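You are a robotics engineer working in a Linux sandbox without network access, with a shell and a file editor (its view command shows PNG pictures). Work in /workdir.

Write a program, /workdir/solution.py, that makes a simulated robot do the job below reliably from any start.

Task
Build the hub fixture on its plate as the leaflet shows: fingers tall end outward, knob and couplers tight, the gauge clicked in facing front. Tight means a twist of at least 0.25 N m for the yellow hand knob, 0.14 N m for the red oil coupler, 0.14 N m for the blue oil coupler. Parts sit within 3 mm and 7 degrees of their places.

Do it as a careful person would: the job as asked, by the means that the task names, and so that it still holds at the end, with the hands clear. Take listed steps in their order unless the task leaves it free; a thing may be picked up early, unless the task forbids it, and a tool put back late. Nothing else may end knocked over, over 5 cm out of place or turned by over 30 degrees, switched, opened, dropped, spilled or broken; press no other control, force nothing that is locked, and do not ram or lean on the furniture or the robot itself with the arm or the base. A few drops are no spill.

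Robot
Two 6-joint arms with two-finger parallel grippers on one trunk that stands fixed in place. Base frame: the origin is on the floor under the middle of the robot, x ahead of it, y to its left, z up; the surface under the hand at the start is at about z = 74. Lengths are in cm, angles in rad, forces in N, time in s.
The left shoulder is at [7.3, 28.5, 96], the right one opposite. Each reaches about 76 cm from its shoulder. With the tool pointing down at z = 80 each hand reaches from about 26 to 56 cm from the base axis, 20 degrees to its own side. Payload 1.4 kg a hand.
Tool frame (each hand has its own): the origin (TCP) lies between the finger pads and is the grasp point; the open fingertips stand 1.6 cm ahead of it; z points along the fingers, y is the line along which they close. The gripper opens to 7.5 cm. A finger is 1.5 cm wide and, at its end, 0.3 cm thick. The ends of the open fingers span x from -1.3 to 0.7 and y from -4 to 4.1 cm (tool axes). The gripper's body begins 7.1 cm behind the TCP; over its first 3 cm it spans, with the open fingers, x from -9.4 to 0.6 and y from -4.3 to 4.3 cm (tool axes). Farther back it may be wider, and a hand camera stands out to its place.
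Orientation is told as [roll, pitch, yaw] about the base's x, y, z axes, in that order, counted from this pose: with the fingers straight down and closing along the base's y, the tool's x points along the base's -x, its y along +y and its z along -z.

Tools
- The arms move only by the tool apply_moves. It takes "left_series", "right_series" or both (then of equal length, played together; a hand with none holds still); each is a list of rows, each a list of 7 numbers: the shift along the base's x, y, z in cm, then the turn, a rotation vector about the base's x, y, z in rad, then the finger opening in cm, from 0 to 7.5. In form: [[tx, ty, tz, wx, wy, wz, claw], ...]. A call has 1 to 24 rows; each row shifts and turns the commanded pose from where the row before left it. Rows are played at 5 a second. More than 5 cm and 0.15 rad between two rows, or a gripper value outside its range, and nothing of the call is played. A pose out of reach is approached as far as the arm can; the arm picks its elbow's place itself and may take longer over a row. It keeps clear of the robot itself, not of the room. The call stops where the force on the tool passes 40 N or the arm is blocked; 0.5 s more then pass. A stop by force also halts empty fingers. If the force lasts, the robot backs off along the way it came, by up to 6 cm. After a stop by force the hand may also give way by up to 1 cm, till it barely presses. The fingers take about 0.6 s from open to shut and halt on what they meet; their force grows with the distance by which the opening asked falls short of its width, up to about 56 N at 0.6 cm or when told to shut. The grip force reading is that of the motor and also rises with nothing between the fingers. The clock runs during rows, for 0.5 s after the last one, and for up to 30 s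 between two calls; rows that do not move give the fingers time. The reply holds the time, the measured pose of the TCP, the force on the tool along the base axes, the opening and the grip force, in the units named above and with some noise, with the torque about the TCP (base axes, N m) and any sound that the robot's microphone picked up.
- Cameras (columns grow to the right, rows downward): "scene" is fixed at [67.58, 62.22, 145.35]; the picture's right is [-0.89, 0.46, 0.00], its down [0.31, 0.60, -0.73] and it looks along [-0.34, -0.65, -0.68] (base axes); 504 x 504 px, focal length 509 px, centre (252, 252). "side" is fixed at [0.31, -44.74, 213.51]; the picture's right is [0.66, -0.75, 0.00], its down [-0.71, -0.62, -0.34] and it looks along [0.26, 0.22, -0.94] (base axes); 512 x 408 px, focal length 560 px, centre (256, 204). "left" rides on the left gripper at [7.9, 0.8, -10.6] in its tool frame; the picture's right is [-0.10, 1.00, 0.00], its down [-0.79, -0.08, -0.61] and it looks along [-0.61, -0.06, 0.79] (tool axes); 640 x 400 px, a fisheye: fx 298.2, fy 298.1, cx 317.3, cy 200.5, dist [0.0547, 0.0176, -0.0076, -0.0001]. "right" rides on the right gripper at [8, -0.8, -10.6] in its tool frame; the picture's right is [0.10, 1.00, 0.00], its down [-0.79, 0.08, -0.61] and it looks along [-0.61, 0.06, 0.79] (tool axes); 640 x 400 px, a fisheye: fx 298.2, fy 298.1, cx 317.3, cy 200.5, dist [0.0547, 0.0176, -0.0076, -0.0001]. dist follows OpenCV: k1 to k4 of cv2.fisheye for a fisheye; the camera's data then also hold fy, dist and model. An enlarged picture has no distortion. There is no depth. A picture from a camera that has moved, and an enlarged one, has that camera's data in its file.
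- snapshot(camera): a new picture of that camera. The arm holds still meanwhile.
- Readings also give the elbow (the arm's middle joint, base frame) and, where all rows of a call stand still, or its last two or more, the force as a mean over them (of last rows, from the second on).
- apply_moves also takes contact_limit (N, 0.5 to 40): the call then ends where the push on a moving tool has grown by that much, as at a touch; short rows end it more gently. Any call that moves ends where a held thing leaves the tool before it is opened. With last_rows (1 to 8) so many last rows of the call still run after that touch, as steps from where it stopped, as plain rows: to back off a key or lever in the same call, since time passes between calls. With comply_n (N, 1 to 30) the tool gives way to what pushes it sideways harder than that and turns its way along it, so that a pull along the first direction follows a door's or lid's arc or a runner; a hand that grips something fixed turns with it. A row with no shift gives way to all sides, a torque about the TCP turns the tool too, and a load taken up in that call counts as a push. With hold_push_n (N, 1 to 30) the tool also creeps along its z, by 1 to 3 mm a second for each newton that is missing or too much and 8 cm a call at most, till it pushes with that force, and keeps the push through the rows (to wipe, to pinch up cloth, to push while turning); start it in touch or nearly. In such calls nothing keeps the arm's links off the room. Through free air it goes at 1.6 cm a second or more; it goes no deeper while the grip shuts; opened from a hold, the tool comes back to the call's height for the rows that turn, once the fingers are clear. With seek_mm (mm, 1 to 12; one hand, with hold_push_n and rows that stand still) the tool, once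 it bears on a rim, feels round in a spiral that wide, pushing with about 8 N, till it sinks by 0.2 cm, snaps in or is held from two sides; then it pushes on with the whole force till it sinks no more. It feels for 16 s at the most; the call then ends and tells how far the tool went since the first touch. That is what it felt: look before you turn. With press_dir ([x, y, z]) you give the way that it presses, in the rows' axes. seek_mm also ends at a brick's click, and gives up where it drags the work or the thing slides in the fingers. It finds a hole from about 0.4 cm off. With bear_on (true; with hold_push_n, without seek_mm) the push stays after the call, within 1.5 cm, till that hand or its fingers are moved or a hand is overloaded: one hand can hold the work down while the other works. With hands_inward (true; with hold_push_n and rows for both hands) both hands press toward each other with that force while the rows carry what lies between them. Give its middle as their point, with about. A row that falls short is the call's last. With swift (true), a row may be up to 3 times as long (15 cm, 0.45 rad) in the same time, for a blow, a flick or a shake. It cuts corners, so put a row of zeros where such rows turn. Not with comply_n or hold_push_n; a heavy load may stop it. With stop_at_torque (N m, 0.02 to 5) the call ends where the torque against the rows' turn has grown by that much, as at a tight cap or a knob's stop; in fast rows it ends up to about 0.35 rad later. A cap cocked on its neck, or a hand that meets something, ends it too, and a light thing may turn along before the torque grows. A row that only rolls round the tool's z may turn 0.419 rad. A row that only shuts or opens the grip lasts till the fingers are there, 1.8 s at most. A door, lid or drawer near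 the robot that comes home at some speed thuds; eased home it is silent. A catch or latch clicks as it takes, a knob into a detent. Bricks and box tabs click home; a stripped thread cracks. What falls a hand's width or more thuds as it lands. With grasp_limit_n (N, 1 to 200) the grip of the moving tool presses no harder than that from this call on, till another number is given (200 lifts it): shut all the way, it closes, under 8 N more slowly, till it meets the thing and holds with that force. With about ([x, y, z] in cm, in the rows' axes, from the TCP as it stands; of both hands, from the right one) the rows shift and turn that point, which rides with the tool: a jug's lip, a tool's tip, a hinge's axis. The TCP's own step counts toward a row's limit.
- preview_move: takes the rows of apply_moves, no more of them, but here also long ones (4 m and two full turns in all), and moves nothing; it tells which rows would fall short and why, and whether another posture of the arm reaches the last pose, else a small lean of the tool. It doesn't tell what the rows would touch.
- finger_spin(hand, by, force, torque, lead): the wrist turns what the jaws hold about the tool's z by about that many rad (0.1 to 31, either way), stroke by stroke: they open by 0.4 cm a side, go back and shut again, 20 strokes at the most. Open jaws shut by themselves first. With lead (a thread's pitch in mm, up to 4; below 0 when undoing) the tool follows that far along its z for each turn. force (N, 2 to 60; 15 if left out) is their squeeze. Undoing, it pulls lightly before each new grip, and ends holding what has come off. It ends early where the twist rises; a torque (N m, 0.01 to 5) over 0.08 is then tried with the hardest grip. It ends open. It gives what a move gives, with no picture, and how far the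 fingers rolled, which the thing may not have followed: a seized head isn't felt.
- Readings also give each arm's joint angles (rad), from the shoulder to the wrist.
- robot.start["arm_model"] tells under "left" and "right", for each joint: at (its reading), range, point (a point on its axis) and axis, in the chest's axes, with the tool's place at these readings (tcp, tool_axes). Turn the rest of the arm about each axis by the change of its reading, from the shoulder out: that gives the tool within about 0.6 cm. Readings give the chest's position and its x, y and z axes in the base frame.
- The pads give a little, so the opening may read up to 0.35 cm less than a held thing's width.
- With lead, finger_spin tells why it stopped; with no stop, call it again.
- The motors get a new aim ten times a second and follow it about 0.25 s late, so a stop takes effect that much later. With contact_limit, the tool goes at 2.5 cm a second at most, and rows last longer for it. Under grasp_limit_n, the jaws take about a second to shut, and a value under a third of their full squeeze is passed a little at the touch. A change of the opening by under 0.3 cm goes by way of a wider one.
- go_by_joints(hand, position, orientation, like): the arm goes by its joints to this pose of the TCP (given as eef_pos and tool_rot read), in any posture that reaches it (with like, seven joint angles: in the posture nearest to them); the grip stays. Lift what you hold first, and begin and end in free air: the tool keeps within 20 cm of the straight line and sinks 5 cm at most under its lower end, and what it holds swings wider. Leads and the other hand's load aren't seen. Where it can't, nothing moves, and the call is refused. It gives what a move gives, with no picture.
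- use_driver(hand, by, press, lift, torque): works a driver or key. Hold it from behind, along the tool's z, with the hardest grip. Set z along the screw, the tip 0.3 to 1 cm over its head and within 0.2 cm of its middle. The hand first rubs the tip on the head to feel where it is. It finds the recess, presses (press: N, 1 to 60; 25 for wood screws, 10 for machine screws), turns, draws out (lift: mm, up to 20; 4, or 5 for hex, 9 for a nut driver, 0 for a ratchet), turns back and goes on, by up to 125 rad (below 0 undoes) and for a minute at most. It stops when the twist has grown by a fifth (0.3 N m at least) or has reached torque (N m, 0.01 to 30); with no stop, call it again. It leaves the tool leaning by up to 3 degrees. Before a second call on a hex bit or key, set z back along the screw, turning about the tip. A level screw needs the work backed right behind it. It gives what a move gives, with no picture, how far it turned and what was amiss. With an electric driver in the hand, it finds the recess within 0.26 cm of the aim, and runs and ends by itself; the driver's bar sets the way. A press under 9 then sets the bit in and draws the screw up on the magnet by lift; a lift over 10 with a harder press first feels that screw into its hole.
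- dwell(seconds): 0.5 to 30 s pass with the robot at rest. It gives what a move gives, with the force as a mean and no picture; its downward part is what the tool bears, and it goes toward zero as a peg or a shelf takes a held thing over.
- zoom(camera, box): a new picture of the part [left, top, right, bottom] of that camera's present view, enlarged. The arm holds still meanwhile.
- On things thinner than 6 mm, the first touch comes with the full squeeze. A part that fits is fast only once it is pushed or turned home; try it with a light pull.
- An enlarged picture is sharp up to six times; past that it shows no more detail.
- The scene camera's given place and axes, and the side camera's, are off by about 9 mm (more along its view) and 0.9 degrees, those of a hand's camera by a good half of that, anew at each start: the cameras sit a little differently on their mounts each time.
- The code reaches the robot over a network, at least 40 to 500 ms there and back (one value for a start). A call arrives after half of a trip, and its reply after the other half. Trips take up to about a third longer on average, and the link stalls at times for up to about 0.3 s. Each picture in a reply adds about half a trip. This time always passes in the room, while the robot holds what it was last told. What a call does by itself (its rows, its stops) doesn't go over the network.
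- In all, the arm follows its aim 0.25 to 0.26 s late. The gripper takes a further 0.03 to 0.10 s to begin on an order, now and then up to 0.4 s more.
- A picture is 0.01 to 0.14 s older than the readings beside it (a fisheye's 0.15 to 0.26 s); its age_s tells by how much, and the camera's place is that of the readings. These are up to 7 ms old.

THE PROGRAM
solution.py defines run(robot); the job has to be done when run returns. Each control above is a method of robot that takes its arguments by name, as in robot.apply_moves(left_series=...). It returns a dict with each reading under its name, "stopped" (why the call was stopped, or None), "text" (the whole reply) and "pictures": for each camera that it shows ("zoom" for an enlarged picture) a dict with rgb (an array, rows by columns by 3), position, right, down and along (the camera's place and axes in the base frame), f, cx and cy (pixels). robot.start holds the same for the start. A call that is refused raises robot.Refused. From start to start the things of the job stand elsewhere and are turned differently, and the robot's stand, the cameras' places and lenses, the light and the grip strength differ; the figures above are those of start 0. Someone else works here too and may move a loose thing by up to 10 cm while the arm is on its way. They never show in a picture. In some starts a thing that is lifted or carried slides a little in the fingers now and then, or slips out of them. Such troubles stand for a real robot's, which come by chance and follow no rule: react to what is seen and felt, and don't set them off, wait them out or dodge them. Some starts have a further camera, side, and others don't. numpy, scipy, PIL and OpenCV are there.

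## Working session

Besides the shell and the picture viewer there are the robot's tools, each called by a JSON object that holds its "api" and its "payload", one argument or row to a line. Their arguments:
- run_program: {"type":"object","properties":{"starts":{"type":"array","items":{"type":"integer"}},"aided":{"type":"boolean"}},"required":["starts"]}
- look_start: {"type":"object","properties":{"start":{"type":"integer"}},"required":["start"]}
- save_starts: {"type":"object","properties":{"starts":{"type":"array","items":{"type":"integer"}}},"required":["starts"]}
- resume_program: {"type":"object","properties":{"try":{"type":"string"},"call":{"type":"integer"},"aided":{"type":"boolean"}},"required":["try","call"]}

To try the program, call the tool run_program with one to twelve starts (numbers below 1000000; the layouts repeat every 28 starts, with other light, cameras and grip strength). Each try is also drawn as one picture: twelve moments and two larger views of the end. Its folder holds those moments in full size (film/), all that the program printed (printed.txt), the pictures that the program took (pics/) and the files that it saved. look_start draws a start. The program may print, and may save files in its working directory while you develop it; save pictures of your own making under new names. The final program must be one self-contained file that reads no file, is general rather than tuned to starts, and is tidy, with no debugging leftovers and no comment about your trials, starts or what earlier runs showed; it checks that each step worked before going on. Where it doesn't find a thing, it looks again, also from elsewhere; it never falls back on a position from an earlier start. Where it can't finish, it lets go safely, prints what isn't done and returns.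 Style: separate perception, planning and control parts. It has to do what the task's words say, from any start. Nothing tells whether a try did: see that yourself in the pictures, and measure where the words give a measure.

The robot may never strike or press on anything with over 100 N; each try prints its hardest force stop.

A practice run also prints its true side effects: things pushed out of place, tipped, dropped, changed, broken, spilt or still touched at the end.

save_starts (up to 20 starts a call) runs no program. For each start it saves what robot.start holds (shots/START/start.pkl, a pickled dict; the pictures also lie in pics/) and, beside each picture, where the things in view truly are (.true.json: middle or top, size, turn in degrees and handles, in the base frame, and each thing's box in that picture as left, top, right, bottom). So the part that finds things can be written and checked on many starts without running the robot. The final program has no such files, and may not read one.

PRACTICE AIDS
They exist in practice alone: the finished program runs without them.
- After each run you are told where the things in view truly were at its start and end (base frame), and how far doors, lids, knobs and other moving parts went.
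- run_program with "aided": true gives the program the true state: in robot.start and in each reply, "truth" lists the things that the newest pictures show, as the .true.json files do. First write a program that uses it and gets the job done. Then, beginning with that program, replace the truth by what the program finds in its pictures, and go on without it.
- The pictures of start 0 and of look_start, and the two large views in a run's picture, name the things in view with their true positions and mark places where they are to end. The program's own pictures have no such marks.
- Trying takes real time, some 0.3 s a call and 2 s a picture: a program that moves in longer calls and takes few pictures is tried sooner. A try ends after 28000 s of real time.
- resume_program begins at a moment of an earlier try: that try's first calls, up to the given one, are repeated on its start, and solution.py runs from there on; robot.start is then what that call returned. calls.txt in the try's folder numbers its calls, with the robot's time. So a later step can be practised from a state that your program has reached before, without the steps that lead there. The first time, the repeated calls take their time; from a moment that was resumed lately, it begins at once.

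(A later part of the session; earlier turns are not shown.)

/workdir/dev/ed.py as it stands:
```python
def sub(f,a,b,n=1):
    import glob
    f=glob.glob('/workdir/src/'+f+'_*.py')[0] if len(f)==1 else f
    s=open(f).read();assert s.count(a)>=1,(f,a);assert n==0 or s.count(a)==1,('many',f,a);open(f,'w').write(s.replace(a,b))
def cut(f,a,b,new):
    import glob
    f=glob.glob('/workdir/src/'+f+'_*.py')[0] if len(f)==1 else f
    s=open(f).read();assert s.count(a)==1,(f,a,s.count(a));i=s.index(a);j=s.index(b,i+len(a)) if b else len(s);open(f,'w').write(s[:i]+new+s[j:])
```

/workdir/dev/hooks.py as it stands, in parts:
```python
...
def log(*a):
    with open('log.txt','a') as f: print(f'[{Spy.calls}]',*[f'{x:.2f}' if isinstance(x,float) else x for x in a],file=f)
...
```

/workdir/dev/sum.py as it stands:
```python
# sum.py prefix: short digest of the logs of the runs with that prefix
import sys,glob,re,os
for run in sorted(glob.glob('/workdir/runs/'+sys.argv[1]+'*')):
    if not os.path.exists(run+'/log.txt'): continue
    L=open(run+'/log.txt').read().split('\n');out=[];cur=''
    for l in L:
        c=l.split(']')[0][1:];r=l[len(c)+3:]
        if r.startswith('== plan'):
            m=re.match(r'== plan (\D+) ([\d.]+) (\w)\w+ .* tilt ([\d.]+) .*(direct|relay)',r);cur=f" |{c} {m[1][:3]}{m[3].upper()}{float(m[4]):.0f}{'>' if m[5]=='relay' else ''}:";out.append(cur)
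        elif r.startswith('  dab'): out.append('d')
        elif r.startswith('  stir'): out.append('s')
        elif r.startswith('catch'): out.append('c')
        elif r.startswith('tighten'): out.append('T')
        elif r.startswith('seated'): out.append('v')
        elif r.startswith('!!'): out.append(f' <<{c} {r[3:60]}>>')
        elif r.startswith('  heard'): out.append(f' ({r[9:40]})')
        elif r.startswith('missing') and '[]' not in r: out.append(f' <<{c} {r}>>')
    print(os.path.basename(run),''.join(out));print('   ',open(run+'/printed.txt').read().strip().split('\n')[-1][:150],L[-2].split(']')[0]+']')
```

{"api": "run_program", "payload": {
  "starts": [32,37,41,47,44,53,35,34,54,29]
}}

```text
start 32: the program ran to its end; ended at 2231 s after 1225 calls; force stops 0; side effects: none; picture: runs/037_start32/film.png
truly, at the start (base frame, cm): steel dowel middle [31.8, 4.0, 75.4], turned -31.0 degrees; brass stop pin middle [34.7, 23.0, 75.8], turned 113.0 degrees; steel dowel middle [41.7, -14.6, 75.4], turned 122.0 degrees; brass stop pin middle [36.1, 27.1, 75.8], turned -161.0 degrees; grey fixture body middle [60.8, 20.5, 75.6], turned 89.0 degrees; rest finger middle [46.1, -15.7, 75.7], turned 22.0 degrees; rest finger middle [47.7, -24.7, 75.7], turned 2.0 degrees; rest finger middle [57.9, -15.1, 75.7], turned 41.0 degrees; rest finger middle [61.4, -30.6, 75.7], turned 44.0 degrees; rest finger middle [51.0, -17.6, 75.7], turned 20.0 degrees; rest finger middle [64.2, -25.4, 75.7], turned -6.0 degrees; rest finger middle [67.3, -18.5, 75.7], turned 35.0 degrees; rest finger middle [48.4, -30.0, 75.7], turned -27.0 degrees; red spring middle [49.4, 17.7, 75.1], turned 147.0 degrees; slotted collet middle [61.6, 34.6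, 75.7], turned 160.0 degrees; black spreader cone middle [39.9, 38.2, 75.2], turned -112.0 degrees
truly, at the end (base frame, cm): steel dowel middle [50.4, 9.1, 76.0], turned 88.0 degrees; brass stop pin middle [34.7, 23.0, 75.8], turned 113.0 degrees; steel dowel middle [54.6, -1.0, 76.0], turned 124.0 degrees; brass stop pin middle [36.1, 27.1, 75.8], turned -161.0 degrees; grey fixture body middle [50.4, -5.4, 78.0], turned -34.0 degrees; rest finger middle [46.1, -15.7, 75.7], turned 22.0 degrees; rest finger middle [47.7, -24.7, 75.7], turned 2.0 degrees; rest finger middle [57.9, -15.1, 75.7], turned 41.0 degrees; rest finger middle [61.4, -30.6, 75.7], turned 44.0 degrees; rest finger middle [51.0, -17.6, 75.7], turned 20.0 degrees; rest finger middle [64.2, -25.4, 75.7], turned -6.0 degrees; rest finger middle [67.3, -18.5, 75.7], turned 35.0 degrees; rest finger middle [48.4, -30.0, 75.7], turned -27.0 degrees; red spring middle [49.4, 17.7, 75.1], turned 147.0 degrees; slotted collet middle [61.6, 34.6, 75.7], turned 160.0 degrees; black spreader cone middle [39.9, 38.2, 75.2], turned -112.0 degrees
body: the body does not go in
body: stopped in row 19 (left hand): the held thing left the tool; the commanded pose is now the measured one
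body: no body is to be found
body: no body is to be found
body: no body is to be found
body: no body is to be found
body: no body is to be found
body: no body is to be found
body: no body is to be found
body: no body is to be found
body: no body is to be found
body: no body is to be found
body: no body is to be found
body: the right arm does not get where it should
giving up on the body
not done: 1 x body, 8 x finger, 2 x pin, 1 x spring, 1 x collet, 1 x cone, 1 x knob, 1 x red coupler, 1 x blue coupler, 1 x gauge

start 37: the program ran to its end; ended at 974 s after 482 calls; force stops 0; side effects: none; picture: runs/037_start37/film.png
truly, at the start (base frame, cm): steel dowel middle [47.7, -6.3, 75.4], turned -54.0 degrees; brass stop pin middle [37.0, -22.0, 75.8], turned 107.0 degrees; steel dowel middle [48.4, -23.6, 75.4], turned 32.0 degrees; brass stop pin middle [59.3, -45.5, 75.8], turned 142.0 degrees; grey fixture body middle [62.5, 8.1, 75.6], turned -72.0 degrees; rest finger middle [54.7, -29.2, 75.7], turned 13.0 degrees; rest finger middle [64.3, -29.5, 75.7], turned -35.0 degrees; rest finger middle [55.5, -33.2, 75.7], turned 13.0 degrees; rest finger middle [54.9, -48.7, 75.7], turned 3.0 degrees; rest finger middle [55.3, -37.8, 75.7], turned 9.0 degrees; rest finger middle [65.3, -33.1, 75.7], turned 5.0 degrees; rest finger middle [49.1, -34.1, 75.7], turned -31.0 degrees; rest finger middle [67.3, -50.8, 75.7], turned -12.0 degrees; red spring middle [41.7, -24.4, 75.1], turned 69.0 degrees; slotted collet middle [60.2, 35.3, 75.7], turned -137.0 degrees; black spreader cone middle [43.2, 11.4, 75.2], turned -162.0 degrees
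truly, at the end (base frame, cm): steel dowel middle [59.6, -16.1, 76.0], turned -34.0 degrees; brass stop pin middle [37.0, -22.0, 75.8], turned 107.0 degrees; steel dowel middle [55.4, -5.9, 76.0], turned 56.0 degrees; brass stop pin middle [59.3, -45.5, 75.8], turned 142.0 degrees; grey fixture body middle [57.5, -11.0, 77.6], turned -90.0 degrees; rest finger middle [54.4, -14.2, 78.3], turned -135.0 degrees; rest finger middle [54.3, -7.8, 78.3], turned 136.0 degrees; rest finger middle [60.9, -14.2, 78.3], turned -45.0 degrees; rest finger middle [60.8, -7.7, 78.3], turned 45.0 degrees; rest finger middle [57.6, -6.3, 78.3], turned 90.0 degrees; rest finger middle [57.5, -15.5, 78.3], turned -90.0 degrees; rest finger middle [62.2, -10.9, 78.3], turned 1.0 degrees; rest finger middle [59.1, -54.7, 74.6], turned 1.0 degrees; red spring middle [41.7, -24.4, 75.1], turned 69.0 degrees; slotted collet middle [60.2, 35.3, 75.7], turned -137.0 degrees; black spreader cone middle [43.2, 11.4, 75.2], turned -162.0 degrees
body: the body is not where it was
finger: stopped in row 9 (right hand): the held thing left the tool; the commanded pose is now the measured one
finger: the finger is not where it was
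finger: no way is found to bring a finger to its place
finger: no way is found to bring a finger to its place
finger: no way is found to bring a finger to its place
finger: no way is found to bring a finger to its place
finger: no way is found to bring a finger to its place
finger: no way is found to bring a finger to its place
finger: no way is found to bring a finger to its place
finger: no way is found to bring a finger to its place
finger: no way is found to bring a finger to its place
finger: no way is found to bring a finger to its place
finger: no way is found to bring a finger to its place
finger: no way is found to bring a finger to its place
finger: no way is found to bring a finger to its place
finger: no way is found to bring a finger to its place
finger: no way is found to bring a finger to its place
finger: no way is found to bring a finger to its place
finger: no way is found to bring a finger to its place
finger: no way is found to bring a finger to its place
finger: no way is found to bring a finger to its place
finger: no way is found to bring a finger to its place
finger: no way is found to bring a finger to its place
finger: no way is found to bring a finger to its place
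finger: no way is found to bring a finger to its place
finger: no way is found to bring a finger to its place
finger: no way is found to bring a finger to its place
finger: no way is found to bring a finger to its place
finger: no way is found to bring a finger to its place
finger: no way is found to bring a finger to its place
giving up on the finger
not done: 1 x finger, 2 x pin, 1 x spring, 1 x collet, 1 x cone, 1 x knob, 1 x red coupler, 1 x blue coupler, 1 x gauge

start 41: the program ran to its end; ended at 1744 s after 847 calls; force stops 0; side effects: none; picture: runs/037_start41/film.png
truly, at the start (base frame, cm): steel dowel middle [37.4, 10.6, 75.4], turned 142.0 degrees; brass stop pin middle [46.6, 19.5, 75.8], turned 119.0 degrees; steel dowel middle [45.2, 6.3, 75.4], turned -165.0 degrees; brass stop pin middle [68.5, 2.0, 75.8], turned -152.0 degrees; grey fixture body middle [57.7, 28.4, 75.6], turned 87.0 degrees; rest finger middle [48.8, -17.3, 75.7], turned 1.0 degrees; rest finger middle [64.8, -10.6, 75.7], turned -2.0 degrees; rest finger middle [53.0, -10.7, 75.7], turned -11.0 degrees; rest finger middle [49.4, -22.2, 75.7], turned -9.0 degrees; rest finger middle [54.5, -16.0, 75.7], turned 15.0 degrees; rest finger middle [55.8, -22.2, 75.7], turned 17.0 degrees; rest finger middle [60.9, -20.3, 75.7], turned -11.0 degrees; rest finger middle [61.9, -33.5, 75.7], turned 44.0 degrees; red spring middle [39.0, 31.2, 75.1], turned 80.0 degrees; slotted collet middle [37.3, 18.8, 75.7], turned -178.0 degrees; black spreader cone middle [48.5, 41.0, 75.2], turned -143.0 degrees
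truly, at the end (base frame, cm): steel dowel middle [55.4, 14.0, 76.0], turned 146.0 degrees; brass stop pin middle [46.6, 19.5, 75.8], turned 119.0 degrees; brass stop pin middle [68.5, 2.0, 75.8], turned -152.0 degrees; grey fixture body middle [57.5, 8.9, 77.6], turned 90.0 degrees; rest finger middle [57.6, 4.3, 78.3], turned -90.0 degrees; rest finger middle [60.8, 12.2, 78.3], turned 45.0 degrees; rest finger middle [62.1, 9.0, 78.3], turned 0.0 degrees; rest finger middle [57.5, 13.5, 78.3], turned 91.0 degrees; rest finger middle [60.8, 5.7, 78.3], turned -44.0 degrees; rest finger middle [54.3, 12.2, 78.3], turned 135.0 degrees; rest finger middle [51.9, 28.4, 74.6], turned -104.0 degrees; rest finger middle [54.3, 5.7, 78.3], turned -135.0 degrees; red spring middle [39.0, 31.2, 75.1], turned 80.0 degrees; slotted collet middle [37.3, 18.8, 75.7], turned -178.0 degrees; black spreader cone middle [48.5, 41.0, 75.2], turned -143.0 degrees; yellow hand knob middle [73.1, 28.7, 74.9], turned -128.0 degrees
finger: the finger is not in the hand as it should be
finger: the finger is not in the hand as it should be
finger: the finger is not in the hand as it should be
finger: the finger is not in the hand as it should be
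finger: the finger is not in the hand as it should be
finger: the finger is not in the hand as it should be
finger: the finger is not in the hand as it should be
finger: the finger is not in the hand as it should be
finger: the finger is not in the hand as it should be
finger: the finger is not in the hand as it should be
finger: the finger is not in the hand as it should be
finger: the finger is not in the hand as it should be
finger: the finger is not in the hand as it should be
finger: the finger does not go in
finger: the fingers do not get round the finger
finger: no way is found to bring a finger to its place
finger: no way is found to bring a finger to its place
finger: no way is found to bring a finger to its place
finger: no way is found to bring a finger to its place
finger: no way is found to bring a finger to its place
finger: no way is found to bring a finger to its place
finger: no way is found to bring a finger to its place
finger: no way is found to bring a finger to its place
finger: no way is found to bring a finger to its place
finger: no way is found to bring a finger to its place
finger: no way is found to bring a finger to its place
finger: no way is found to bring a finger to its place
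giving up on the finger
not done: 1 x finger, 2 x pin, 1 x spring, 1 x collet, 1 x cone, 1 x knob, 1 x red coupler, 1 x blue coupler, 1 x gauge

start 47: the program ran to its end; ended at 2347 s after 865 calls; force stops 0; side effects: none; picture: runs/037_start47/film.png
truly, at the start (base frame, cm): steel dowel middle [36.3, 7.8, 75.4], turned -52.0 degrees; brass stop pin middle [45.0, 5.6, 75.8], turned -134.0 degrees; steel dowel middle [44.2, 25.5, 75.4], turned 163.0 degrees; brass stop pin middle [37.2, -15.4, 75.8], turned 72.0 degrees; grey fixture body middle [59.1, 16.8, 75.6], turned 58.0 degrees; rest finger middle [44.2, -16.3, 75.7], turned 23.0 degrees; rest finger middle [52.7, -20.5, 75.7], turned -35.0 degrees; rest finger middle [50.0, -27.4, 75.7], turned 39.0 degrees; rest finger middle [51.1, -39.8, 75.7], turned 9.0 degrees; rest finger middle [68.9, -24.7, 75.7], turned 23.0 degrees; rest finger middle [51.9, -32.7, 75.7], turned -20.0 degrees; rest finger middle [63.7, -32.8, 75.7], turned -29.0 degrees; rest finger middle [68.4, -37.2, 75.7], turned 40.0 degrees; red spring middle [73.5, 27.9, 75.1], turned -145.0 degrees; slotted collet middle [37.9, -0.8, 75.7], turned -100.0 degrees; black spreader cone middle [38.9, 15.5, 75.2], turned 174.0 degrees
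truly, at the end (base frame, cm): steel dowel middle [59.6, -6.1, 76.0], turned -76.0 degrees; brass stop pin middle [45.0, 5.6, 75.8], turned -134.0 degrees; steel dowel middle [55.4, 4.1, 76.0], turned 146.0 degrees; brass stop pin middle [37.2, -15.4, 75.8], turned 72.0 degrees; grey fixture body middle [57.4, -1.0, 77.6], turned 90.0 degrees; rest finger middle [51.9, -40.9, 75.7], turned 1.0 degrees; rest finger middle [49.7, -22.8, 75.7], turned 1.0 degrees; rest finger middle [36.2, -50.9, 74.6], turned -98.0 degrees; rest finger middle [39.7, -51.2, 75.7], turned 1.0 degrees; rest finger middle [44.1, -43.1, 75.7], turned 1.0 degrees; rest finger middle [41.6, -13.1, 75.7], turned 31.0 degrees; rest finger middle [53.9, -27.3, 75.7], turned 3.0 degrees; rest finger middle [68.4, -37.2, 75.7], turned 40.0 degrees; red spring middle [73.5, 27.9, 75.1], turned -145.0 degrees; slotted collet middle [37.9, -0.8, 75.7], turned -100.0 degrees; black spreader cone middle [38.9, 15.5, 75.2], turned 174.0 degrees
body: the body is not where it was
body: stopped in row 8 (left hand): the held thing left the tool; the commanded pose is now the measured one
finger: the finger is not in the hand as it should be
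finger: the finger is not in the hand as it should be
finger: the finger is not in the hand as it should be
finger: the finger is not in the hand as it should be
finger: the finger is not in the hand as it should be
finger: the finger is not in the hand as it should be
finger: the finger is not in the hand as it should be
finger: the finger is not in the hand as it should be
finger: the finger is not in the hand as it should be
finger: stopped in row 5 (right hand): the held thing left the tool; the commanded pose is now the measured one
finger: the finger is not in the hand as it should be
finger: the finger is not in the hand as it should be
finger: the finger is not in the hand as it should be
finger: the finger is not in the hand as it should be
finger: the finger is not in the hand as it should be
finger: the finger is not in the hand as it should be
finger: the finger is not in the hand as it should be
finger: the right arm does not get where it should
finger: the right arm does not get where it should
finger: the right arm does not get where it should
finger: the right arm does not get where it should
finger: the right arm does not get where it should
finger: the right arm does not get where it should
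finger: the right arm does not get where it should
finger: the right arm does not get where it should
finger: the right arm does not get where it should
finger: the right arm does not get where it should
finger: the right arm does not get where it should
finger: the finger is not in the hand as it should be
finger: the finger cannot be put there as it is held
finger: the finger is not in the hand as it should be
finger: the finger is not in the hand as it should be
finger: the finger is not in the hand as it should be
finger: the finger is not in the hand as it should be
giving up on the finger
not done: 8 x finger, 2 x pin, 1 x spring, 1 x collet, 1 x cone, 1 x knob, 1 x red coupler, 1 x blue coupler, 1 x gauge

start 44: the program ran to its end; ended at 2446 s after 1227 calls; force stops 0; side effects: none; picture: runs/037_start44/film.png
truly, at the start (base frame, cm): steel dowel middle [33.8, -34.1, 75.4], turned 151.0 degrees; brass stop pin middle [36.8, -15.3, 74.7], turned -90.0 degrees; steel dowel middle [64.1, -29.1, 75.4], turned -138.0 degrees; brass stop pin middle [25.4, -13.2, 75.8], turned -62.0 degrees; grey fixture body middle [56.5, 4.7, 75.6], turned 127.0 degrees; rest finger middle [40.4, -39.2, 75.7], turned -23.0 degrees; rest finger middle [41.4, -43.0, 75.7], turned 23.0 degrees; rest finger middle [40.5, -49.1, 75.7], turned -17.0 degrees; rest finger middle [44.6, -57.6, 75.7], turned 14.0 degrees; rest finger middle [53.9, -41.4, 75.7], turned 20.0 degrees; rest finger middle [56.8, -47.5, 75.7], turned 24.0 degrees; rest finger middle [62.9, -41.7, 75.7], turned -14.0 degrees; rest finger middle [61.8, -48.3, 75.7], turned 7.0 degrees; red spring middle [38.1, -25.6, 75.1], turned 56.0 degrees; slotted collet middle [31.7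, -6.6, 75.7], turned -76.0 degrees; black spreader cone middle [31.9, 0.7, 75.2], turned 60.0 degrees
truly, at the end (base frame, cm): brass stop pin middle [36.8, -15.3, 74.7], turned -90.0 degrees; steel dowel middle [45.4, -15.9, 76.0], turned -124.0 degrees; brass stop pin middle [25.4, -13.2, 75.8], turned -62.0 degrees; grey fixture body middle [47.5, -21.0, 77.6], turned 90.0 degrees; rest finger middle [44.3, -17.8, 78.3], turned 136.0 degrees; rest finger middle [50.8, -24.2, 78.3], turned -45.0 degrees; rest finger middle [52.1, -20.9, 78.3], turned 1.0 degrees; rest finger middle [47.5, -16.3, 78.3], turned 90.0 degrees; rest finger middle [60.4, -37.6, 74.6], turned 137.0 degrees; rest finger middle [50.8, -17.7, 78.3], turned 45.0 degrees; rest finger middle [43.7, -45.1, 75.6], turned -136.0 degrees; rest finger middle [47.6, -25.5, 78.3], turned -90.0 degrees; red spring middle [38.1, -25.6, 75.1], turned 56.0 degrees; slotted collet middle [31.7, -6.6, 75.7], turned -76.0 degrees; black spreader cone middle [31.9, 0.7, 75.2], turned 60.0 degrees; yellow hand knob middle [36.7, 18.5, 74.9], turned -102.0 degrees
body: the body is not where it was
finger: the finger cannot be put there as it is held
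finger: stopped in row 7 (right hand): the held thing left the tool; the commanded pose is now the measured one
finger: stopped in row 5 (right hand): the held thing left the tool; the commanded pose is now the measured one
finger: no way is found to bring a finger to its place
finger: no way is found to bring a finger to its place
finger: no way is found to bring a finger to its place
finger: no way is found to bring a finger to its place
finger: no way is found to bring a finger to its place
finger: no way is found to bring a finger to its place
finger: no way is found to bring a finger to its place
finger: no way is found to bring a finger to its place
finger: no way is found to bring a finger to its place
finger: no way is found to bring a finger to its place
finger: the finger does not go in
finger: the finger does not go in
finger: the finger does not go in
finger: no way is found to bring a finger to its place
finger: no way is found to bring a finger to its place
finger: no way is found to bring a finger to its place
finger: no way is found to bring a finger to its place
finger: no way is found to bring a finger to its place
finger: no way is found to bring a finger to its place
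finger: no way is found to bring a finger to its place
finger: no way is found to bring a finger to its place
finger: no way is found to bring a finger to its place
finger: no way is found to bring a finger to its place
finger: no way is found to bring a finger to its place
finger: no way is found to bring a finger to its place
finger: no way is found to bring a finger to its place
finger: no way is found to bring a finger to its place
finger: no way is found to bring a finger to its place
finger: no way is found to bring a finger to its place
finger: no way is found to bring a finger to its place
giving up on the finger
not done: 2 x finger, 2 x pin, 1 x spring, 1 x collet, 1 x cone, 1 x knob, 1 x red coupler, 1 x blue coupler, 1 x gauge

start 53: the program ran to its end; ended at 1896 s after 864 calls; force stops 0; side effects: none; picture: runs/037_start53/film.png
truly, at the start (base frame, cm): steel dowel middle [33.1, -24.0, 75.4], turned -72.0 degrees; brass stop pin middle [41.8, -13.3, 74.7], turned 87.0 degrees; steel dowel middle [32.9, 16.5, 75.4], turned 94.0 degrees; brass stop pin middle [51.5, -27.1, 75.8], turned -12.0 degrees; grey fixture body middle [51.8, 13.7, 75.6], turned 29.0 degrees; rest finger middle [57.2, -25.0, 75.7], turned -26.0 degrees; rest finger middle [47.8, -34.8, 75.7], turned -20.0 degrees; rest finger middle [61.3, -43.1, 75.7], turned 5.0 degrees; rest finger middle [61.2, -46.3, 75.7], turned -17.0 degrees; rest finger middle [46.2, -27.3, 75.7], turned -7.0 degrees; rest finger middle [63.0, -33.5, 75.7], turned 15.0 degrees; rest finger middle [57.7, -33.3, 75.7], turned 6.0 degrees; rest finger middle [47.1, -44.4, 75.7], turned -15.0 degrees; red spring middle [42.7, -5.0, 75.1], turned 127.0 degrees; slotted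 collet middle [62.2, 34.7, 75.7], turned 123.0 degrees; black spreader cone middle [36.8, 8.9, 75.2], turned -150.0 degrees
truly, at the end (base frame, cm): steel dowel middle [50.4, -0.9, 76.0], turned -54.0 degrees; brass stop pin middle [41.8, -13.3, 74.7], turned 87.0 degrees; steel dowel middle [54.6, -11.1, 76.0], turned 51.0 degrees; brass stop pin middle [57.6, -3.9, 78.5], turned 20.0 degrees; grey fixture body middle [52.5, -6.0, 77.6], turned 90.0 degrees; rest finger middle [48.0, -6.0, 78.3], turned -180.0 degrees; rest finger middle [49.3, -9.2, 78.3], turned -135.0 degrees; rest finger middle [52.6, -10.5, 78.3], turned -90.0 degrees; rest finger middle [55.7, -2.7, 78.3], turned 45.0 degrees; rest finger middle [57.1, -6.0, 78.3], turned 0.0 degrees; rest finger middle [55.8, -9.3, 78.3], turned -45.0 degrees; rest finger middle [49.3, -2.8, 78.3], turned 135.0 degrees; rest finger middle [52.5, -1.5, 78.3], turned 90.0 degrees; red spring middle [42.7, -5.0, 75.1], turned 127.0 degrees; slotted collet middle [62.2, 34.7, 75.7], turned 123.0 degrees; black spreader cone middle [36.8, 8.9, 75.2], turned -150.0 degrees
body: the body is not where it was
finger: the finger is not in the hand as it should be
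finger: the finger is not in the hand as it should be
finger: the finger is not in the hand as it should be
finger: a pose is out of the right arm's reach
finger: the finger is not in the hand as it should be
finger: the finger is not in the hand as it should be
finger: the finger is not in the hand as it should be
finger: the finger is not in the hand as it should be
finger: the finger is not in the hand as it should be
finger: the finger is not in the hand as it should be
finger: the finger is not in the hand as it should be
finger: the finger is not in the hand as it should be
finger: the finger is not in the hand as it should be
finger: the finger is not in the hand as it should be
finger: the finger is not in the hand as it should be
finger: the finger is not in the hand as it should be
finger: the finger cannot be put there as it is held
finger: the finger is not in the hand as it should be
finger: the finger is not in the hand as it should be
finger: the finger is not where it was
pin: the pin cannot be put there as it is held
pin: no way is found to bring a pin to its place
pin: no way is found to bring a pin to its place
pin: no way is found to bring a pin to its place
pin: no way is found to bring a pin to its place
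pin: no way is found to bring a pin to its place
pin: no way is found to bring a pin to its place
pin: no way is found to bring a pin to its place
pin: no way is found to bring a pin to its place
pin: no way is found to bring a pin to its place
pin: no way is found to bring a pin to its place
pin: no way is found to bring a pin to its place
pin: no way is found to bring a pin to its place
pin: no way is found to bring a pin to its place
pin: no way is found to bring a pin to its place
pin: no way is found to bring a pin to its place
giving up on the pin
not done: 1 x pin, 1 x spring, 1 x collet, 1 x cone, 1 x knob, 1 x red coupler, 1 x blue coupler, 1 x gauge

start 35: the program ran to its end; ended at 1737 s after 754 calls; force stops 0; side effects: none; picture: runs/037_start35/film.png
truly, at the start (base frame, cm): steel dowel middle [59.3, 3.9, 75.4], turned 4.0 degrees; brass stop pin middle [33.9, 26.6, 75.8], turned -154.0 degrees; steel dowel middle [38.9, 15.7, 75.4], turned -123.0 degrees; brass stop pin middle [30.8, -12.8, 75.8], turned -66.0 degrees; grey fixture body middle [55.9, 16.1, 75.6], turned -147.0 degrees; rest finger middle [37.5, -26.3, 75.7], turned 15.0 degrees; rest finger middle [43.4, -23.2, 75.7], turned -36.0 degrees; rest finger middle [38.2, -32.1, 75.7], turned -14.0 degrees; rest finger middle [56.6, -36.0, 75.7], turned 42.0 degrees; rest finger middle [58.3, -20.7, 75.7], turned -16.0 degrees; rest finger middle [60.8, -25.5, 75.7], turned 4.0 degrees; rest finger middle [54.8, -31.4, 75.7], turned 40.0 degrees; rest finger middle [38.8, -37.3, 75.7], turned -4.0 degrees; red spring middle [29.3, -3.2, 75.1], turned 117.0 degrees; slotted collet middle [31.1, 33.5, 75.7], turned 8.0 degrees; black spreader cone middle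 [41.2, 34.7, 75.2], turned -79.0 degrees
truly, at the end (base frame, cm): steel dowel middle [45.4, 4.1, 76.0], turned 3.0 degrees; brass stop pin middle [42.4, -3.1, 78.5], turned 145.0 degrees; steel dowel middle [49.6, -6.1, 76.0], turned -153.0 degrees; brass stop pin middle [52.6, 1.1, 78.5], turned -67.0 degrees; grey fixture body middle [47.5, -1.0, 77.6], turned -90.0 degrees; rest finger middle [50.7, 2.3, 78.3], turned 45.0 degrees; rest finger middle [47.5, -5.5, 78.3], turned -90.0 degrees; rest finger middle [47.5, 3.6, 78.3], turned 90.0 degrees; rest finger middle [42.9, -1.0, 78.3], turned -180.0 degrees; rest finger middle [44.3, -4.2, 78.3], turned -135.0 degrees; rest finger middle [52.1, -1.0, 78.3], turned 0.0 degrees; rest finger middle [44.2, 2.3, 78.3], turned 135.0 degrees; rest finger middle [50.8, -4.3, 78.3], turned -45.0 degrees; red spring middle [47.5, -1.0, 79.5], turned 43.0 degrees; slotted collet middle [47.5, -1.0, 80.1], turned -67.0 degrees; black spreader cone middle [47.5, -1.1, 81.9], turned -125.0 degrees
finger: the finger is not where it was
finger: the finger is not where it was
finger: the finger is not where it was
finger: the finger is not where it was
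finger: the finger is not where it was
finger: the finger is not where it was
finger: the finger is not where it was
finger: the finger is not where it was
finger: the finger is not where it was
finger: the finger is not where it was
finger: the finger is not where it was
finger: the finger is not where it was
finger: the finger is not where it was
knob tightened to 0.46 N m
red coupler tightened to 0.44 N m
blue coupler tightened to 0.30 N m
the fixture is built

start 34: the program ran to its end; ended at 658 s after 277 calls; force stops 0; side effects: none; picture: runs/037_start34/film.png
truly, at the start (base frame, cm): steel dowel middle [47.1, -13.0, 75.4], turned 23.0 degrees; brass stop pin middle [19.2, -20.5, 75.8], turned 76.0 degrees; steel dowel middle [16.8, 0.0, 75.4], turned -94.0 degrees; brass stop pin middle [29.2, -55.9, 75.8], turned 142.0 degrees; grey fixture body middle [42.2, 7.0, 75.6], turned -7.0 degrees; rest finger middle [29.5, -30.9, 75.7], turned 27.0 degrees; rest finger middle [35.5, -38.3, 75.7], turned -28.0 degrees; rest finger middle [26.9, -42.8, 75.7], turned -12.0 degrees; rest finger middle [26.5, -48.4, 75.7], turned -2.0 degrees; rest finger middle [37.0, -33.4, 75.7], turned 7.0 degrees; rest finger middle [48.8, -33.3, 75.7], turned -23.0 degrees; rest finger middle [29.8, -37.8, 75.7], turned -15.0 degrees; rest finger middle [44.2, -51.8, 75.7], turned 35.0 degrees; red spring middle [47.4, -23.4, 75.1], turned 95.0 degrees; slotted collet middle [24.2, 23.6, 75.7], turned 11.0 degrees; black spreader cone middle [23.6, 14.7, 75.2], turned -4.0 degrees
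truly, at the end (base frame, cm): steel dowel middle [39.6, -16.1, 76.0], turned 41.0 degrees; brass stop pin middle [19.2, -20.5, 75.8], turned 76.0 degrees; steel dowel middle [16.8, 0.0, 75.4], turned -94.0 degrees; brass stop pin middle [29.2, -55.9, 75.8], turned 142.0 degrees; grey fixture body middle [42.2, 7.0, 75.6], turned -7.0 degrees; rest finger middle [29.5, -30.9, 75.7], turned 27.0 degrees; rest finger middle [35.5, -38.3, 75.7], turned -28.0 degrees; rest finger middle [26.9, -42.8, 75.7], turned -12.0 degrees; rest finger middle [26.5, -48.4, 75.7], turned -2.0 degrees; rest finger middle [37.0, -33.4, 75.7], turned 7.0 degrees; rest finger middle [48.8, -33.3, 75.7], turned -23.0 degrees; rest finger middle [29.8, -37.8, 75.7], turned -15.0 degrees; rest finger middle [44.2, -51.8, 75.7], turned 35.0 degrees; red spring middle [47.4, -23.4, 75.1], turned 95.0 degrees; slotted collet middle [24.2, 23.6, 75.7], turned 11.0 degrees; black spreader cone middle [23.6, 14.7, 75.2], turned -4.0 degrees
dowel: no way is found to bring a dowel to its place
dowel: no way is found to bring a dowel to its place
dowel: no way is found to bring a dowel to its place
dowel: no way is found to bring a dowel to its place
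dowel: no way is found to bring a dowel to its place
dowel: no way is found to bring a dowel to its place
dowel: no way is found to bring a dowel to its place
dowel: no way is found to bring a dowel to its place
dowel: no way is found to bring a dowel to its place
dowel: no way is found to bring a dowel to its place
dowel: no way is found to bring a dowel to its place
dowel: no way is found to bring a dowel to its place
dowel: no way is found to bring a dowel to its place
dowel: no way is found to bring a dowel to its place
dowel: no way is found to bring a dowel to its place
dowel: no way is found to bring a dowel to its place
dowel: no way is found to bring a dowel to its place
giving up on the dowel
not done: 1 x dowel, 1 x body, 8 x finger, 2 x pin, 1 x spring, 1 x collet, 1 x cone, 1 x knob, 1 x red coupler, 1 x blue coupler, 1 x gauge

start 54: the program ran to its end; ended at 1731 s after 728 calls; force stops 0; side effects: none; picture: runs/037_start54/film.png
truly, at the start (base frame, cm): steel dowel middle [44.9, -44.8, 75.4], turned -103.0 degrees; brass stop pin middle [39.1, -35.0, 75.8], turned -177.0 degrees; steel dowel middle [32.5, -34.1, 75.4], turned 17.0 degrees; brass stop pin middle [56.3, -43.7, 75.8], turned 20.0 degrees; grey fixture body middle [57.4, -4.4, 75.6], turned 51.0 degrees; rest finger middle [59.3, -39.8, 75.7], turned 35.0 degrees; rest finger middle [44.7, -49.8, 75.7], turned -36.0 degrees; rest finger middle [50.8, -46.3, 75.7], turned 30.0 degrees; rest finger middle [42.6, -57.6, 75.7], turned 13.0 degrees; rest finger middle [64.9, -38.5, 75.7], turned 21.0 degrees; rest finger middle [59.7, -49.8, 75.7], turned 9.0 degrees; rest finger middle [65.6, -45.5, 75.7], turned -8.0 degrees; rest finger middle [48.1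, -61.3, 75.7], turned -12.0 degrees; red spring middle [31.8, -26.5, 75.1], turned 160.0 degrees; slotted collet middle [41.1, -18.3, 75.7], turned 119.0 degrees; black spreader cone middle [42.3, -6.2, 75.2], turned 105.0 degrees
truly, at the end (base frame, cm): steel dowel middle [54.6, -26.1, 76.0], turned -177.0 degrees; brass stop pin middle [47.4, -23.1, 78.5], turned 154.0 degrees; steel dowel middle [50.4, -15.9, 76.0], turned 31.0 degrees; brass stop pin middle [57.6, -18.9, 78.5], turned -25.0 degrees; grey fixture body middle [52.5, -21.0, 77.6], turned 90.0 degrees; rest finger middle [47.8, -21.0, 78.3], turned -180.0 degrees; rest finger middle [57.1, -21.0, 78.3], turned 0.0 degrees; rest finger middle [52.5, -16.4, 78.3], turned 90.0 degrees; rest finger middle [55.8, -24.2, 78.3], turned -46.0 degrees; rest finger middle [49.2, -24.3, 78.3], turned -135.0 degrees; rest finger middle [52.5, -25.7, 78.3], turned -90.0 degrees; rest finger middle [49.3, -17.8, 78.3], turned 136.0 degrees; rest finger middle [55.8, -17.8, 78.3], turned 45.0 degrees; red spring middle [52.5, -21.0, 79.5], turned 160.0 degrees; slotted collet middle [52.5, -21.0, 80.1], turned 115.0 degrees; black spreader cone middle [52.5, -21.0, 81.9], turned 90.0 degrees
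finger: the finger is not in the hand as it should be
finger: the finger is not where it was
collet: the collet is not where it was
knob tightened to 0.50 N m
red coupler tightened to 0.40 N m
blue coupler: the blue coupler is not where it was
blue coupler tightened to 0.46 N m
the fixture is built

start 29: the program ran to its end; ended at 3102 s after 1333 calls; force stops 1, the hardest at 44 N; side effects: none; picture: runs/037_start29/film.png
truly, at the start (base frame, cm): steel dowel middle [20.8, -3.5, 75.4], turned -152.0 degrees; brass stop pin middle [32.6, -14.7, 75.8], turned 115.0 degrees; steel dowel middle [30.5, 11.3, 75.4], turned -81.0 degrees; brass stop pin middle [39.7, -35.3, 75.8], turned 21.0 degrees; grey fixture body middle [48.8, 5.1, 75.6], turned 118.0 degrees; rest finger middle [38.8, -39.0, 75.7], turned 28.0 degrees; rest finger middle [33.8, -37.4, 75.7], turned 9.0 degrees; rest finger middle [37.7, -48.3, 75.7], turned -37.0 degrees; rest finger middle [43.9, -57.7, 75.7], turned 12.0 degrees; rest finger middle [44.3, -34.3, 75.7], turned 27.0 degrees; rest finger middle [38.5, -43.5, 75.7], turned -5.0 degrees; rest finger middle [46.5, -46.4, 75.7], turned 8.0 degrees; rest finger middle [57.4, -54.0, 75.7], turned 36.0 degrees; red spring middle [32.2, -20.2, 75.1], turned 140.0 degrees; slotted collet middle [31.1, 18.5, 75.7], turned -128.0 degrees; black spreader cone middle [31.0, -0.7, 75.2], turned 158.0 degrees
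truly, at the end (base frame, cm): steel dowel middle [44.6, -21.1, 76.0], turned -153.0 degrees; brass stop pin middle [47.6, -13.9, 78.5], turned 24.0 degrees; steel dowel middle [40.4, -10.9, 76.0], turned -113.0 degrees; brass stop pin middle [37.5, -18.1, 78.5], turned -40.0 degrees; grey fixture body middle [42.5, -16.0, 77.6], turned 90.0 degrees; rest finger middle [42.5, -20.6, 78.3], turned -90.0 degrees; rest finger middle [45.9, -19.3, 78.3], turned -45.0 degrees; rest finger middle [47.1, -16.0, 78.3], turned 0.0 degrees; rest finger middle [39.3, -12.8, 78.3], turned 136.0 degrees; rest finger middle [38.0, -16.0, 78.3], turned -179.0 degrees; rest finger middle [45.7, -12.8, 78.3], turned 45.0 degrees; rest finger middle [42.6, -11.5, 78.3], turned 90.0 degrees; rest finger middle [39.3, -19.2, 78.3], turned -134.0 degrees; slotted collet middle [42.5, -16.0, 80.1], turned -174.0 degrees; black spreader cone middle [42.5, -15.9, 81.9], turned 127.0 degrees; yellow hand knob middle [42.5, -16.0, 84.0], turned -125.0 degrees
finger: the finger cannot be put there as it is held
finger: the fingers do not get round the finger
finger: the fingers do not get round the finger
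finger: the fingers do not get round the finger
finger: the fingers do not get round the finger
finger: the fingers do not get round the finger
finger: the fingers do not get round the finger
finger: the fingers do not get round the finger
finger: the fingers do not get round the finger
finger: the fingers do not get round the finger
finger: the fingers do not get round the finger
knob tightened to 0.53 N m
knob: the knob does not sit in its place
knob: stopped in row 5 (right hand): the force on the tool passed its limit at 44 N (the readings are from after the stop); the commanded pose is now the measured one
knob: stopped in row 6 (right hand): the arm was blocked (hand on something outside); the commanded pose is now the measured one
knob: the right arm does not get where it should
knob: no knob is to be found
knob: no knob is to be found
knob: no knob is to be found
knob: no knob is to be found
knob: no knob is to be found
knob: no knob is to be found
knob: no knob is to be found
knob: no knob is to be found
knob: no knob is to be found
giving up on the knob
not done: 1 x knob, 1 x red coupler, 1 x blue coupler, 1 x gauge
```

```bash
cd /workdir; awk '{if($2>m)m=$2} END{print "max used MB",m}' w/mon.txt; awk 'NR%12==1' w/mon.txt | tr '\n' ';'; echo; for r in runs/037*; do echo -n "$r $(stat -c '%y' $r/n/000_*.jpg | cut -c12-19) "; grep checkpoint $r/log.txt | tail -1; done
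python - <<'E'
exec(open('dev/ed.py').read())
open('dev/sum.py','w').write('''# sum.py prefix: short digest of the logs of the runs with that prefix
import sys,glob,re,os
for run in sorted(glob.glob('/workdir/runs/'+sys.argv[1]+'*')):
    if not os.path.exists(run+'/log.txt'): continue
    L=open(run+'/log.txt').read().split('\\n');out=[];seen=[]
    for l in L:
        c=l.split(']')[0][1:];r=l[len(c)+3:]
        if r.startswith('== plan'):
            m=re.match(r'== plan (\\D+) ([\\d.]+) (\\w)\\w+ .* tilt ([\\d.]+) ([\\d.]+) up (\\S+) roll (\\S+) (direct|relay).*\\] (\\S+)',r)
            out.append(f" |{c} {m[1][:3]}{m[3].upper()}{float(m[4]):.0f}{'X' if float(m[5])>2 else 'h'*round(float(m[5])/.35)}{'^' if float(m[6])>.1 else ''}{'~%.0f'%float(m[7]) if float(m[7])>1 else ''}{'_' if float(m[9])>30 else ''}{'>' if m[8]=='relay' else ''}:")
        elif r.startswith('  dab'): out.append('d')
        elif r.startswith('  stir'): out.append('s')
        elif r.startswith('catch'): out.append('c')
        elif r.startswith('tighten'): out.append('T')
        elif r.startswith('seated'): out.append('v')
        elif r.startswith('!!'):
            t=re.sub(r'the |finger |stopped in row|\\(.*?\\)|;.*','',r[3:])[:28]
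            if out and out[-1].endswith(t+'>'): out[-1]=out[-1].replace(' <',' <+',1)
            else: out.append(f' <{c} {t}>')
        elif r.startswith('  heard'): out.append(f' ({r[9:30]})')
        elif r.startswith('missing') and '[]' not in r and r not in seen: seen.append(r);out.append(f' <{c} {r}>')
    print(os.path.basename(run),re.sub(r'(ds){2,}',lambda m:f'ds*{len(m[0])//2}',''.join(out)))
''')
E
python dev/sum.py 037
```

```text
runs/037_start29 20:11:33 [1251] checkpoint  cpu 611.67 MB 146 21:17:18
runs/037_start32 20:11:18 [1150] checkpoint  cpu 98.70 MB 153 20:51:03
runs/037_start34 20:11:14 [275] checkpoint  cpu 360.69 MB 153 20:33:33
runs/037_start35 20:11:13 [733] checkpoint  cpu 230.94 MB 144 20:49:42
runs/037_start37 20:10:52 [480] checkpoint  cpu 325.16 MB 144 20:40:09
runs/037_start41 20:10:56 [845] checkpoint  cpu 222.95 MB 144 20:49:44
runs/037_start44 20:10:54 [1225] checkpoint  cpu 455.24 MB 152 21:09:01
runs/037_start47 20:10:54 [849] checkpoint  cpu 617.69 MB 148 21:02:01
runs/037_start53 20:11:14 [862] checkpoint  cpu 295.94 MB 145 20:52:43
runs/037_start54 20:11:36 [707] checkpoint  cpu 228.95 MB 144 20:49:33
037_start29  |81 dowR0:dv |97 dowR8:dv |114 bodR24:ddv |132 finR0:dv |148 finR0:dv |164 finR0:dv |180 finR0: <187 cannot be put there as it is> |198 finR16:dsvv |218 finR0:dv |234 finR0h:dv |252 finR44>: |255 finR49>: |270 finR24:dv |287 finR29>: |289 finR34h>: |291 finR24h>: <295 fingers do not get round fin> |296 finR29hh>: <300 fingers do not get round fin> |301 finR0h>: |303 finR8hh>: <307 fingers do not get round fin> |308 finR24>: <312 fingers do not get round fin> |313 finR44h>: |315 finR44h>: |317 finR24h>: <321 fingers do not get round fin> |322 finR44h>: <326 fingers do not get round fin> |327 finR49h>: |329 finR34>: |331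 finR29hh>: <335 fingers do not get round fin> |336 finR44h>: <340 fingers do not get round fin> |341 finR24>: |343 finR8hh>: <347 fingers do not get round fin> |348 finR16h>: <352 fingers do not get round fin> |353 finR24>: |368 finR24:dsv |387 pinR16:dv |403 pinR16:dv |419 sprR16:dv |435 colR24:ddv |453 conR0^:dv |469 knoL0>: |484 knoR0:dcTv <572 knob does not sit in its pla> |573 knoR24: <579  5 : force on tool passed it> <583 while putting aside:  6 : ar> <584  6 : arm was blocked > <596 right arm does not get where> <678 missing ['knob']> <++++++++678 no knob is to be found>
037_start32  |82 dowR29:dsv |99 dowL0:dv |116 bodL29:ds*5dds*4dds*4 <166 body does not go in> |177 bodL29: <185  19 : held thing left tool> <276 missing ['body']> <++++++++++354 no body is to be found> <1223 right arm does not get where>
037_start34  <+112 no way is found to bring a d> |192 dowR0:dv <++++++++++++++210 no way is found to bring a d>
037_start35  |76 dowR29:dv |92 dowL34:ds*2v |112 bodL24:ddv |130 finR24:ds*2v |150 finR24:dsv |167 finR24:ds*2dv |187 finR24:dv |204 finR10:dv |220 finR8:dv |238 finR24>: |253 finR24:dv |271 finR16>: |285 finL24: <288 is not where it was> |292 finL24: <295 is not where it was> |300 finL24: <303 is not where it was> |308 finL24: <311 is not where it was> |316 finL24: <319 is not where it was> |324 finL24: <327 is not where it was> |332 finL24: <335 is not where it was> |340 finL24: <343 is not where it was> |348 finL24: <351 is not where it was> |356 finL24: <359 is not where it was> |364 finL24: <367 is not where it was> |372 finL24: <375 is not where it was> |380 finL24: <383 is not where it was> |388 finL24:ds*9dv |435 pinL29:dsv |452 pinL16:dv |469 sprR10:dv |486 colL24:ddsv |506 conL24^:dv |523 knoL24:dcTv |610 redR0:ds*2cTv |667 bluR0:ds*2cds*2cTv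 |733 gauR16:d (snap)v
037_start37  |79 dowR24:dv |95 dowR39:ds*3dv |117 bodL34>: <120 body is not where it was> |124 bodL29>: |138 bodR34:ds*2v |159 finR34h:dsvv |179 finR34h:dsdvv |199 finR30^~6:dv |215 finR16>: |229 finR30^~6:dvv |248 finR39: |250 finR39>: |264 finR20:dv |281 finR49>: (thud) <289  9 : held thing left tool> |297 finR34h>: |312 finL34:dv |333 finR16h>: |348 finR24: <351 is not where it was> |355 finR24:dv <+++++++++++++++++++++++++++372 no way is found to bring a t>
037_start41  |78 dowL39^:ds*2v |98 dowL24:dv |114 bodL34:ddv |132 finR29>: |147 finL39^: <158 is not in hand as it should > |169 finL39h: <179 is not in hand as it should > |190 finL39hh: <197 is not in hand as it should > <198 while putting aside:  1 : he> |203 finR16>: |218 finL39^: <229 is not in hand as it should > <232 while putting aside: is not > |239 finL39^:ds*4 <262 is not in hand as it should > |273 finL39h:ds*8 <308 is not in hand as it should > |319 finL39hh:ds*2v |339 finR39>: |355 finL30^~9:dv |374 finR16>: |390 finL39^:ds*4 <414 is not in hand as it should > |425 finL39h: <435 is not in hand as it should > <438 while putting aside: is not > |445 finL39^: <455 is not in hand as it should > <458 while putting aside: is not > |465 finL39^:ds*8 <501 is not in hand as it should > |512 finL39h: <522 is not in hand as it should > <525 while putting aside: is not > |532 finL39^: <542 is not in hand as it should > <545 while putting aside: is not > |552 finL39^: <562 is not in hand as it should > <565 while putting aside: is not > |572 finL39^:ds*12 <618 does not go in> |629 finL39h:dsdv |649 finR0>: |664 finL28^~3:ds*2v |690 finR0>: |705 finL30^~9: <712 fingers do not get round fin> |713 finL35h^~9:dvv |732 finR16>: |747 finL24:dv |766 finR34>: |782 finR34:dsv <+++++++++++800 no way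 is found to bring a t>
037_start44  |83 dowR0:dv |99 dowR29:dv |115 bodR34: <117 body is not where it was> |121 bodR34:ddv |139 finR8:ds*3v |160 finR8: <167 cannot be put there as it is> |178 finR8: <186  7 : held thing left tool> |192 finR24:dsvv |212 finR0:dsv |230 finR10:ds*2v |250 finR29: <258  5 : held thing left tool> |294 finR34>: |309 finR0:dsv |326 finR10hh:dv <++343 no way is found to bring a t> <553 missing ['finger']> <++++++553 no way is found to bring a t> |948 finR34:ds*12 <991 does not go in> |1003 finR16h:ds*12 <1046 does not go in> |1058 finR10^:ds*12 <1103 does not go in> |1115 finR16^: <+++++++++++1117 no way is found to bring a t> |1193 finR24: <++++1197 no way is found to bring a t>
037_start47  |77 dowR34:dv |93 dowL34:ds*2v |113 bodL39: <115 body is not where it was> |119 bodL44: <127  8 : held thing left tool> |136 bodL39:ddv |156 finR49hh^: <167 is not in hand as it should > |178 finR49hh^:ds*4 <200 is not in hand as it should > |211 finR44h^:ds*4 <235 is not in hand as it should > |246 finR44h^: <253 is not in hand as it should > <254 while putting aside:  1 : he> |259 finR49hh^: <270 is not in hand as it should > |281 finR44h^: <291 is not in hand as it should > |302 finR49hh^: <312 is not in hand as it should > <315 while putting aside: is not > |322 finR49hh^:ds*4 <344 is not in hand as it should > <347 while putting aside: is not > |354 finR49hh^:ds*8 <389 is not in hand as it should > |400 finR44h^: <406  5 : held thing left tool> |412 finR49hh^: <423 is not in hand as it should > |434 finR44h^: <445 is not in hand as it should > |456 finR49hh^:ds*4 <478 is not in hand as it should > |489 finR0>: |503 finR49hh^: <513 is not in hand as it should > <516 while putting aside: is not > |523 finR49hh^: <533 is not in hand as it should > |544 finR44h^: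 |546 finR49hh^: <557 is not in hand as it should > <560 while putting aside: is not > |567 finR44h^:ds*4 <591 is not in hand as it should > <597 while putting aside: right a> <600 right arm does not get where> |604 finR49hh^: (thud) <607 right arm does not get where> |608 finR49hh^: <611 right arm does not get where> |612 finR44h^: <615 right arm does not get where> |616 finR8>: <619 right arm does not get where> |620 finR16>: <623 right arm does not get where> |624 finR44h^: <627 right arm does not get where> |628 finR49hh^: <631 right arm does not get where> |632 finR44h^: <635 right arm does not get where> |636 finR49hh^: <639 right arm does not get where> |640 finR44h^: <643 right arm does not get where> |644 finR29>: |659 finR49hh^: <670 is not in hand as it should > <673 while putting aside: is not > |680 finR8>: |694 finR44h^: <701 cannot be put there as it is> |712 finR49hh^:ds*4 <734 is not in hand as it should > |745 finR0>: |759 finR49hh^: <770 is not in hand as it should > <773 while putting aside: is not > |780 finR0>: |795 finR49hh^: <805 is not in hand as it should > <808 while putting aside: is not > |815 finR0>: |829 finR49hh^: <839 is not in hand as it should > <842 while putting aside: is not > |849 finR0>:
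037_start53  |76 dowR24:dv |92 dowR24:dv |108 bodL34: <111 body is not where it was> |115 bodL39:dsddv |135 finR34h: <146 is not in hand as it should > |157 finR34h: <167 is not in hand as it should > |178 finR34h: <188 is not in hand as it should > |199 finR34h: <206 a pose is out of right arm's> |217 finR34h: <227 is not in hand as it should > |238 finR29: <248 is not in hand as it should > |259 finR34h: <270 is not in hand as it should > |281 finR29: <291 is not in hand as it should > |302 finR29: <312 is not in hand as it should > |323 finR29:dvv |341 finR29:dsvv |360 finR29^~3: <371 is not in hand as it should > |382 finR29^~3: <392 is not in hand as it should > |403 finR34h^~3: <413 is not in hand as it should > |424 finR29^~3: <434 is not in hand as it should > |445 finR29^~3: <455 is not in hand as it should > |466 finR29^~3: <476 is not in hand as it should > |487 finR29^~3: <497 is not in hand as it should > |508 finR29^~3: <515 cannot be put there as it is> |526 finR34hh^~3: <536 is not in hand as it should > |547 finR34hh^~3: <557 is not in hand as it should > |568 finR34h^~3:ds*2dvv |591 finR34hh:dsvv |611 finR10:ds*3v |633 finR10:ds*10v |680 finR0>: |695 finR24: <698 is not where it was> |702 finR24:dsdv |721 finR24h>: |735 finR24:dv |755 pinR8>: |769 pinL39: <777 pin cannot be put there as i> |788 pinL39h:dsv <++++++++++++++805 no way is found to bring a p>
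037_start54  |80 dowR0:dv |96 dowR8:dv |112 bodR29:dsdv |131 finR24:dv |147 finR24:dv |163 finR16:dv |179 finR8:dv |195 finR39>: <202 is not in hand as it should > <203 while putting aside:  1 : he> |208 finR34>: |222 finR0:dv |238 finR39>: |254 finR24:dv |274 finR39>: |288 finR24:dv |306 finR34>: |308 finR44>: |322 finR24: <325 is not where it was> |330 finR24:dsv |349 pinR34:dv |365 pinR16:dv |381 sprR16:dsv |398 colR16: <400 collet is not where it was> |404 colR16:ddsv |423 conR16^:dv |439 knoL24>: |454 knoR16:dcTv |541 redR0:ds*2cTv |594 bluR8: <596 blue coupler is not where it> |602 bluR8:ds*2cds*2cds*2cds*2cds*2cTv |707 gauR24:d (snap)vawk: fatal: cannot open file `w/mon.txt' for reading: No such file or directory
awk: fatal: cannot open file `w/mon.txt' for reading: No such file or directory
```

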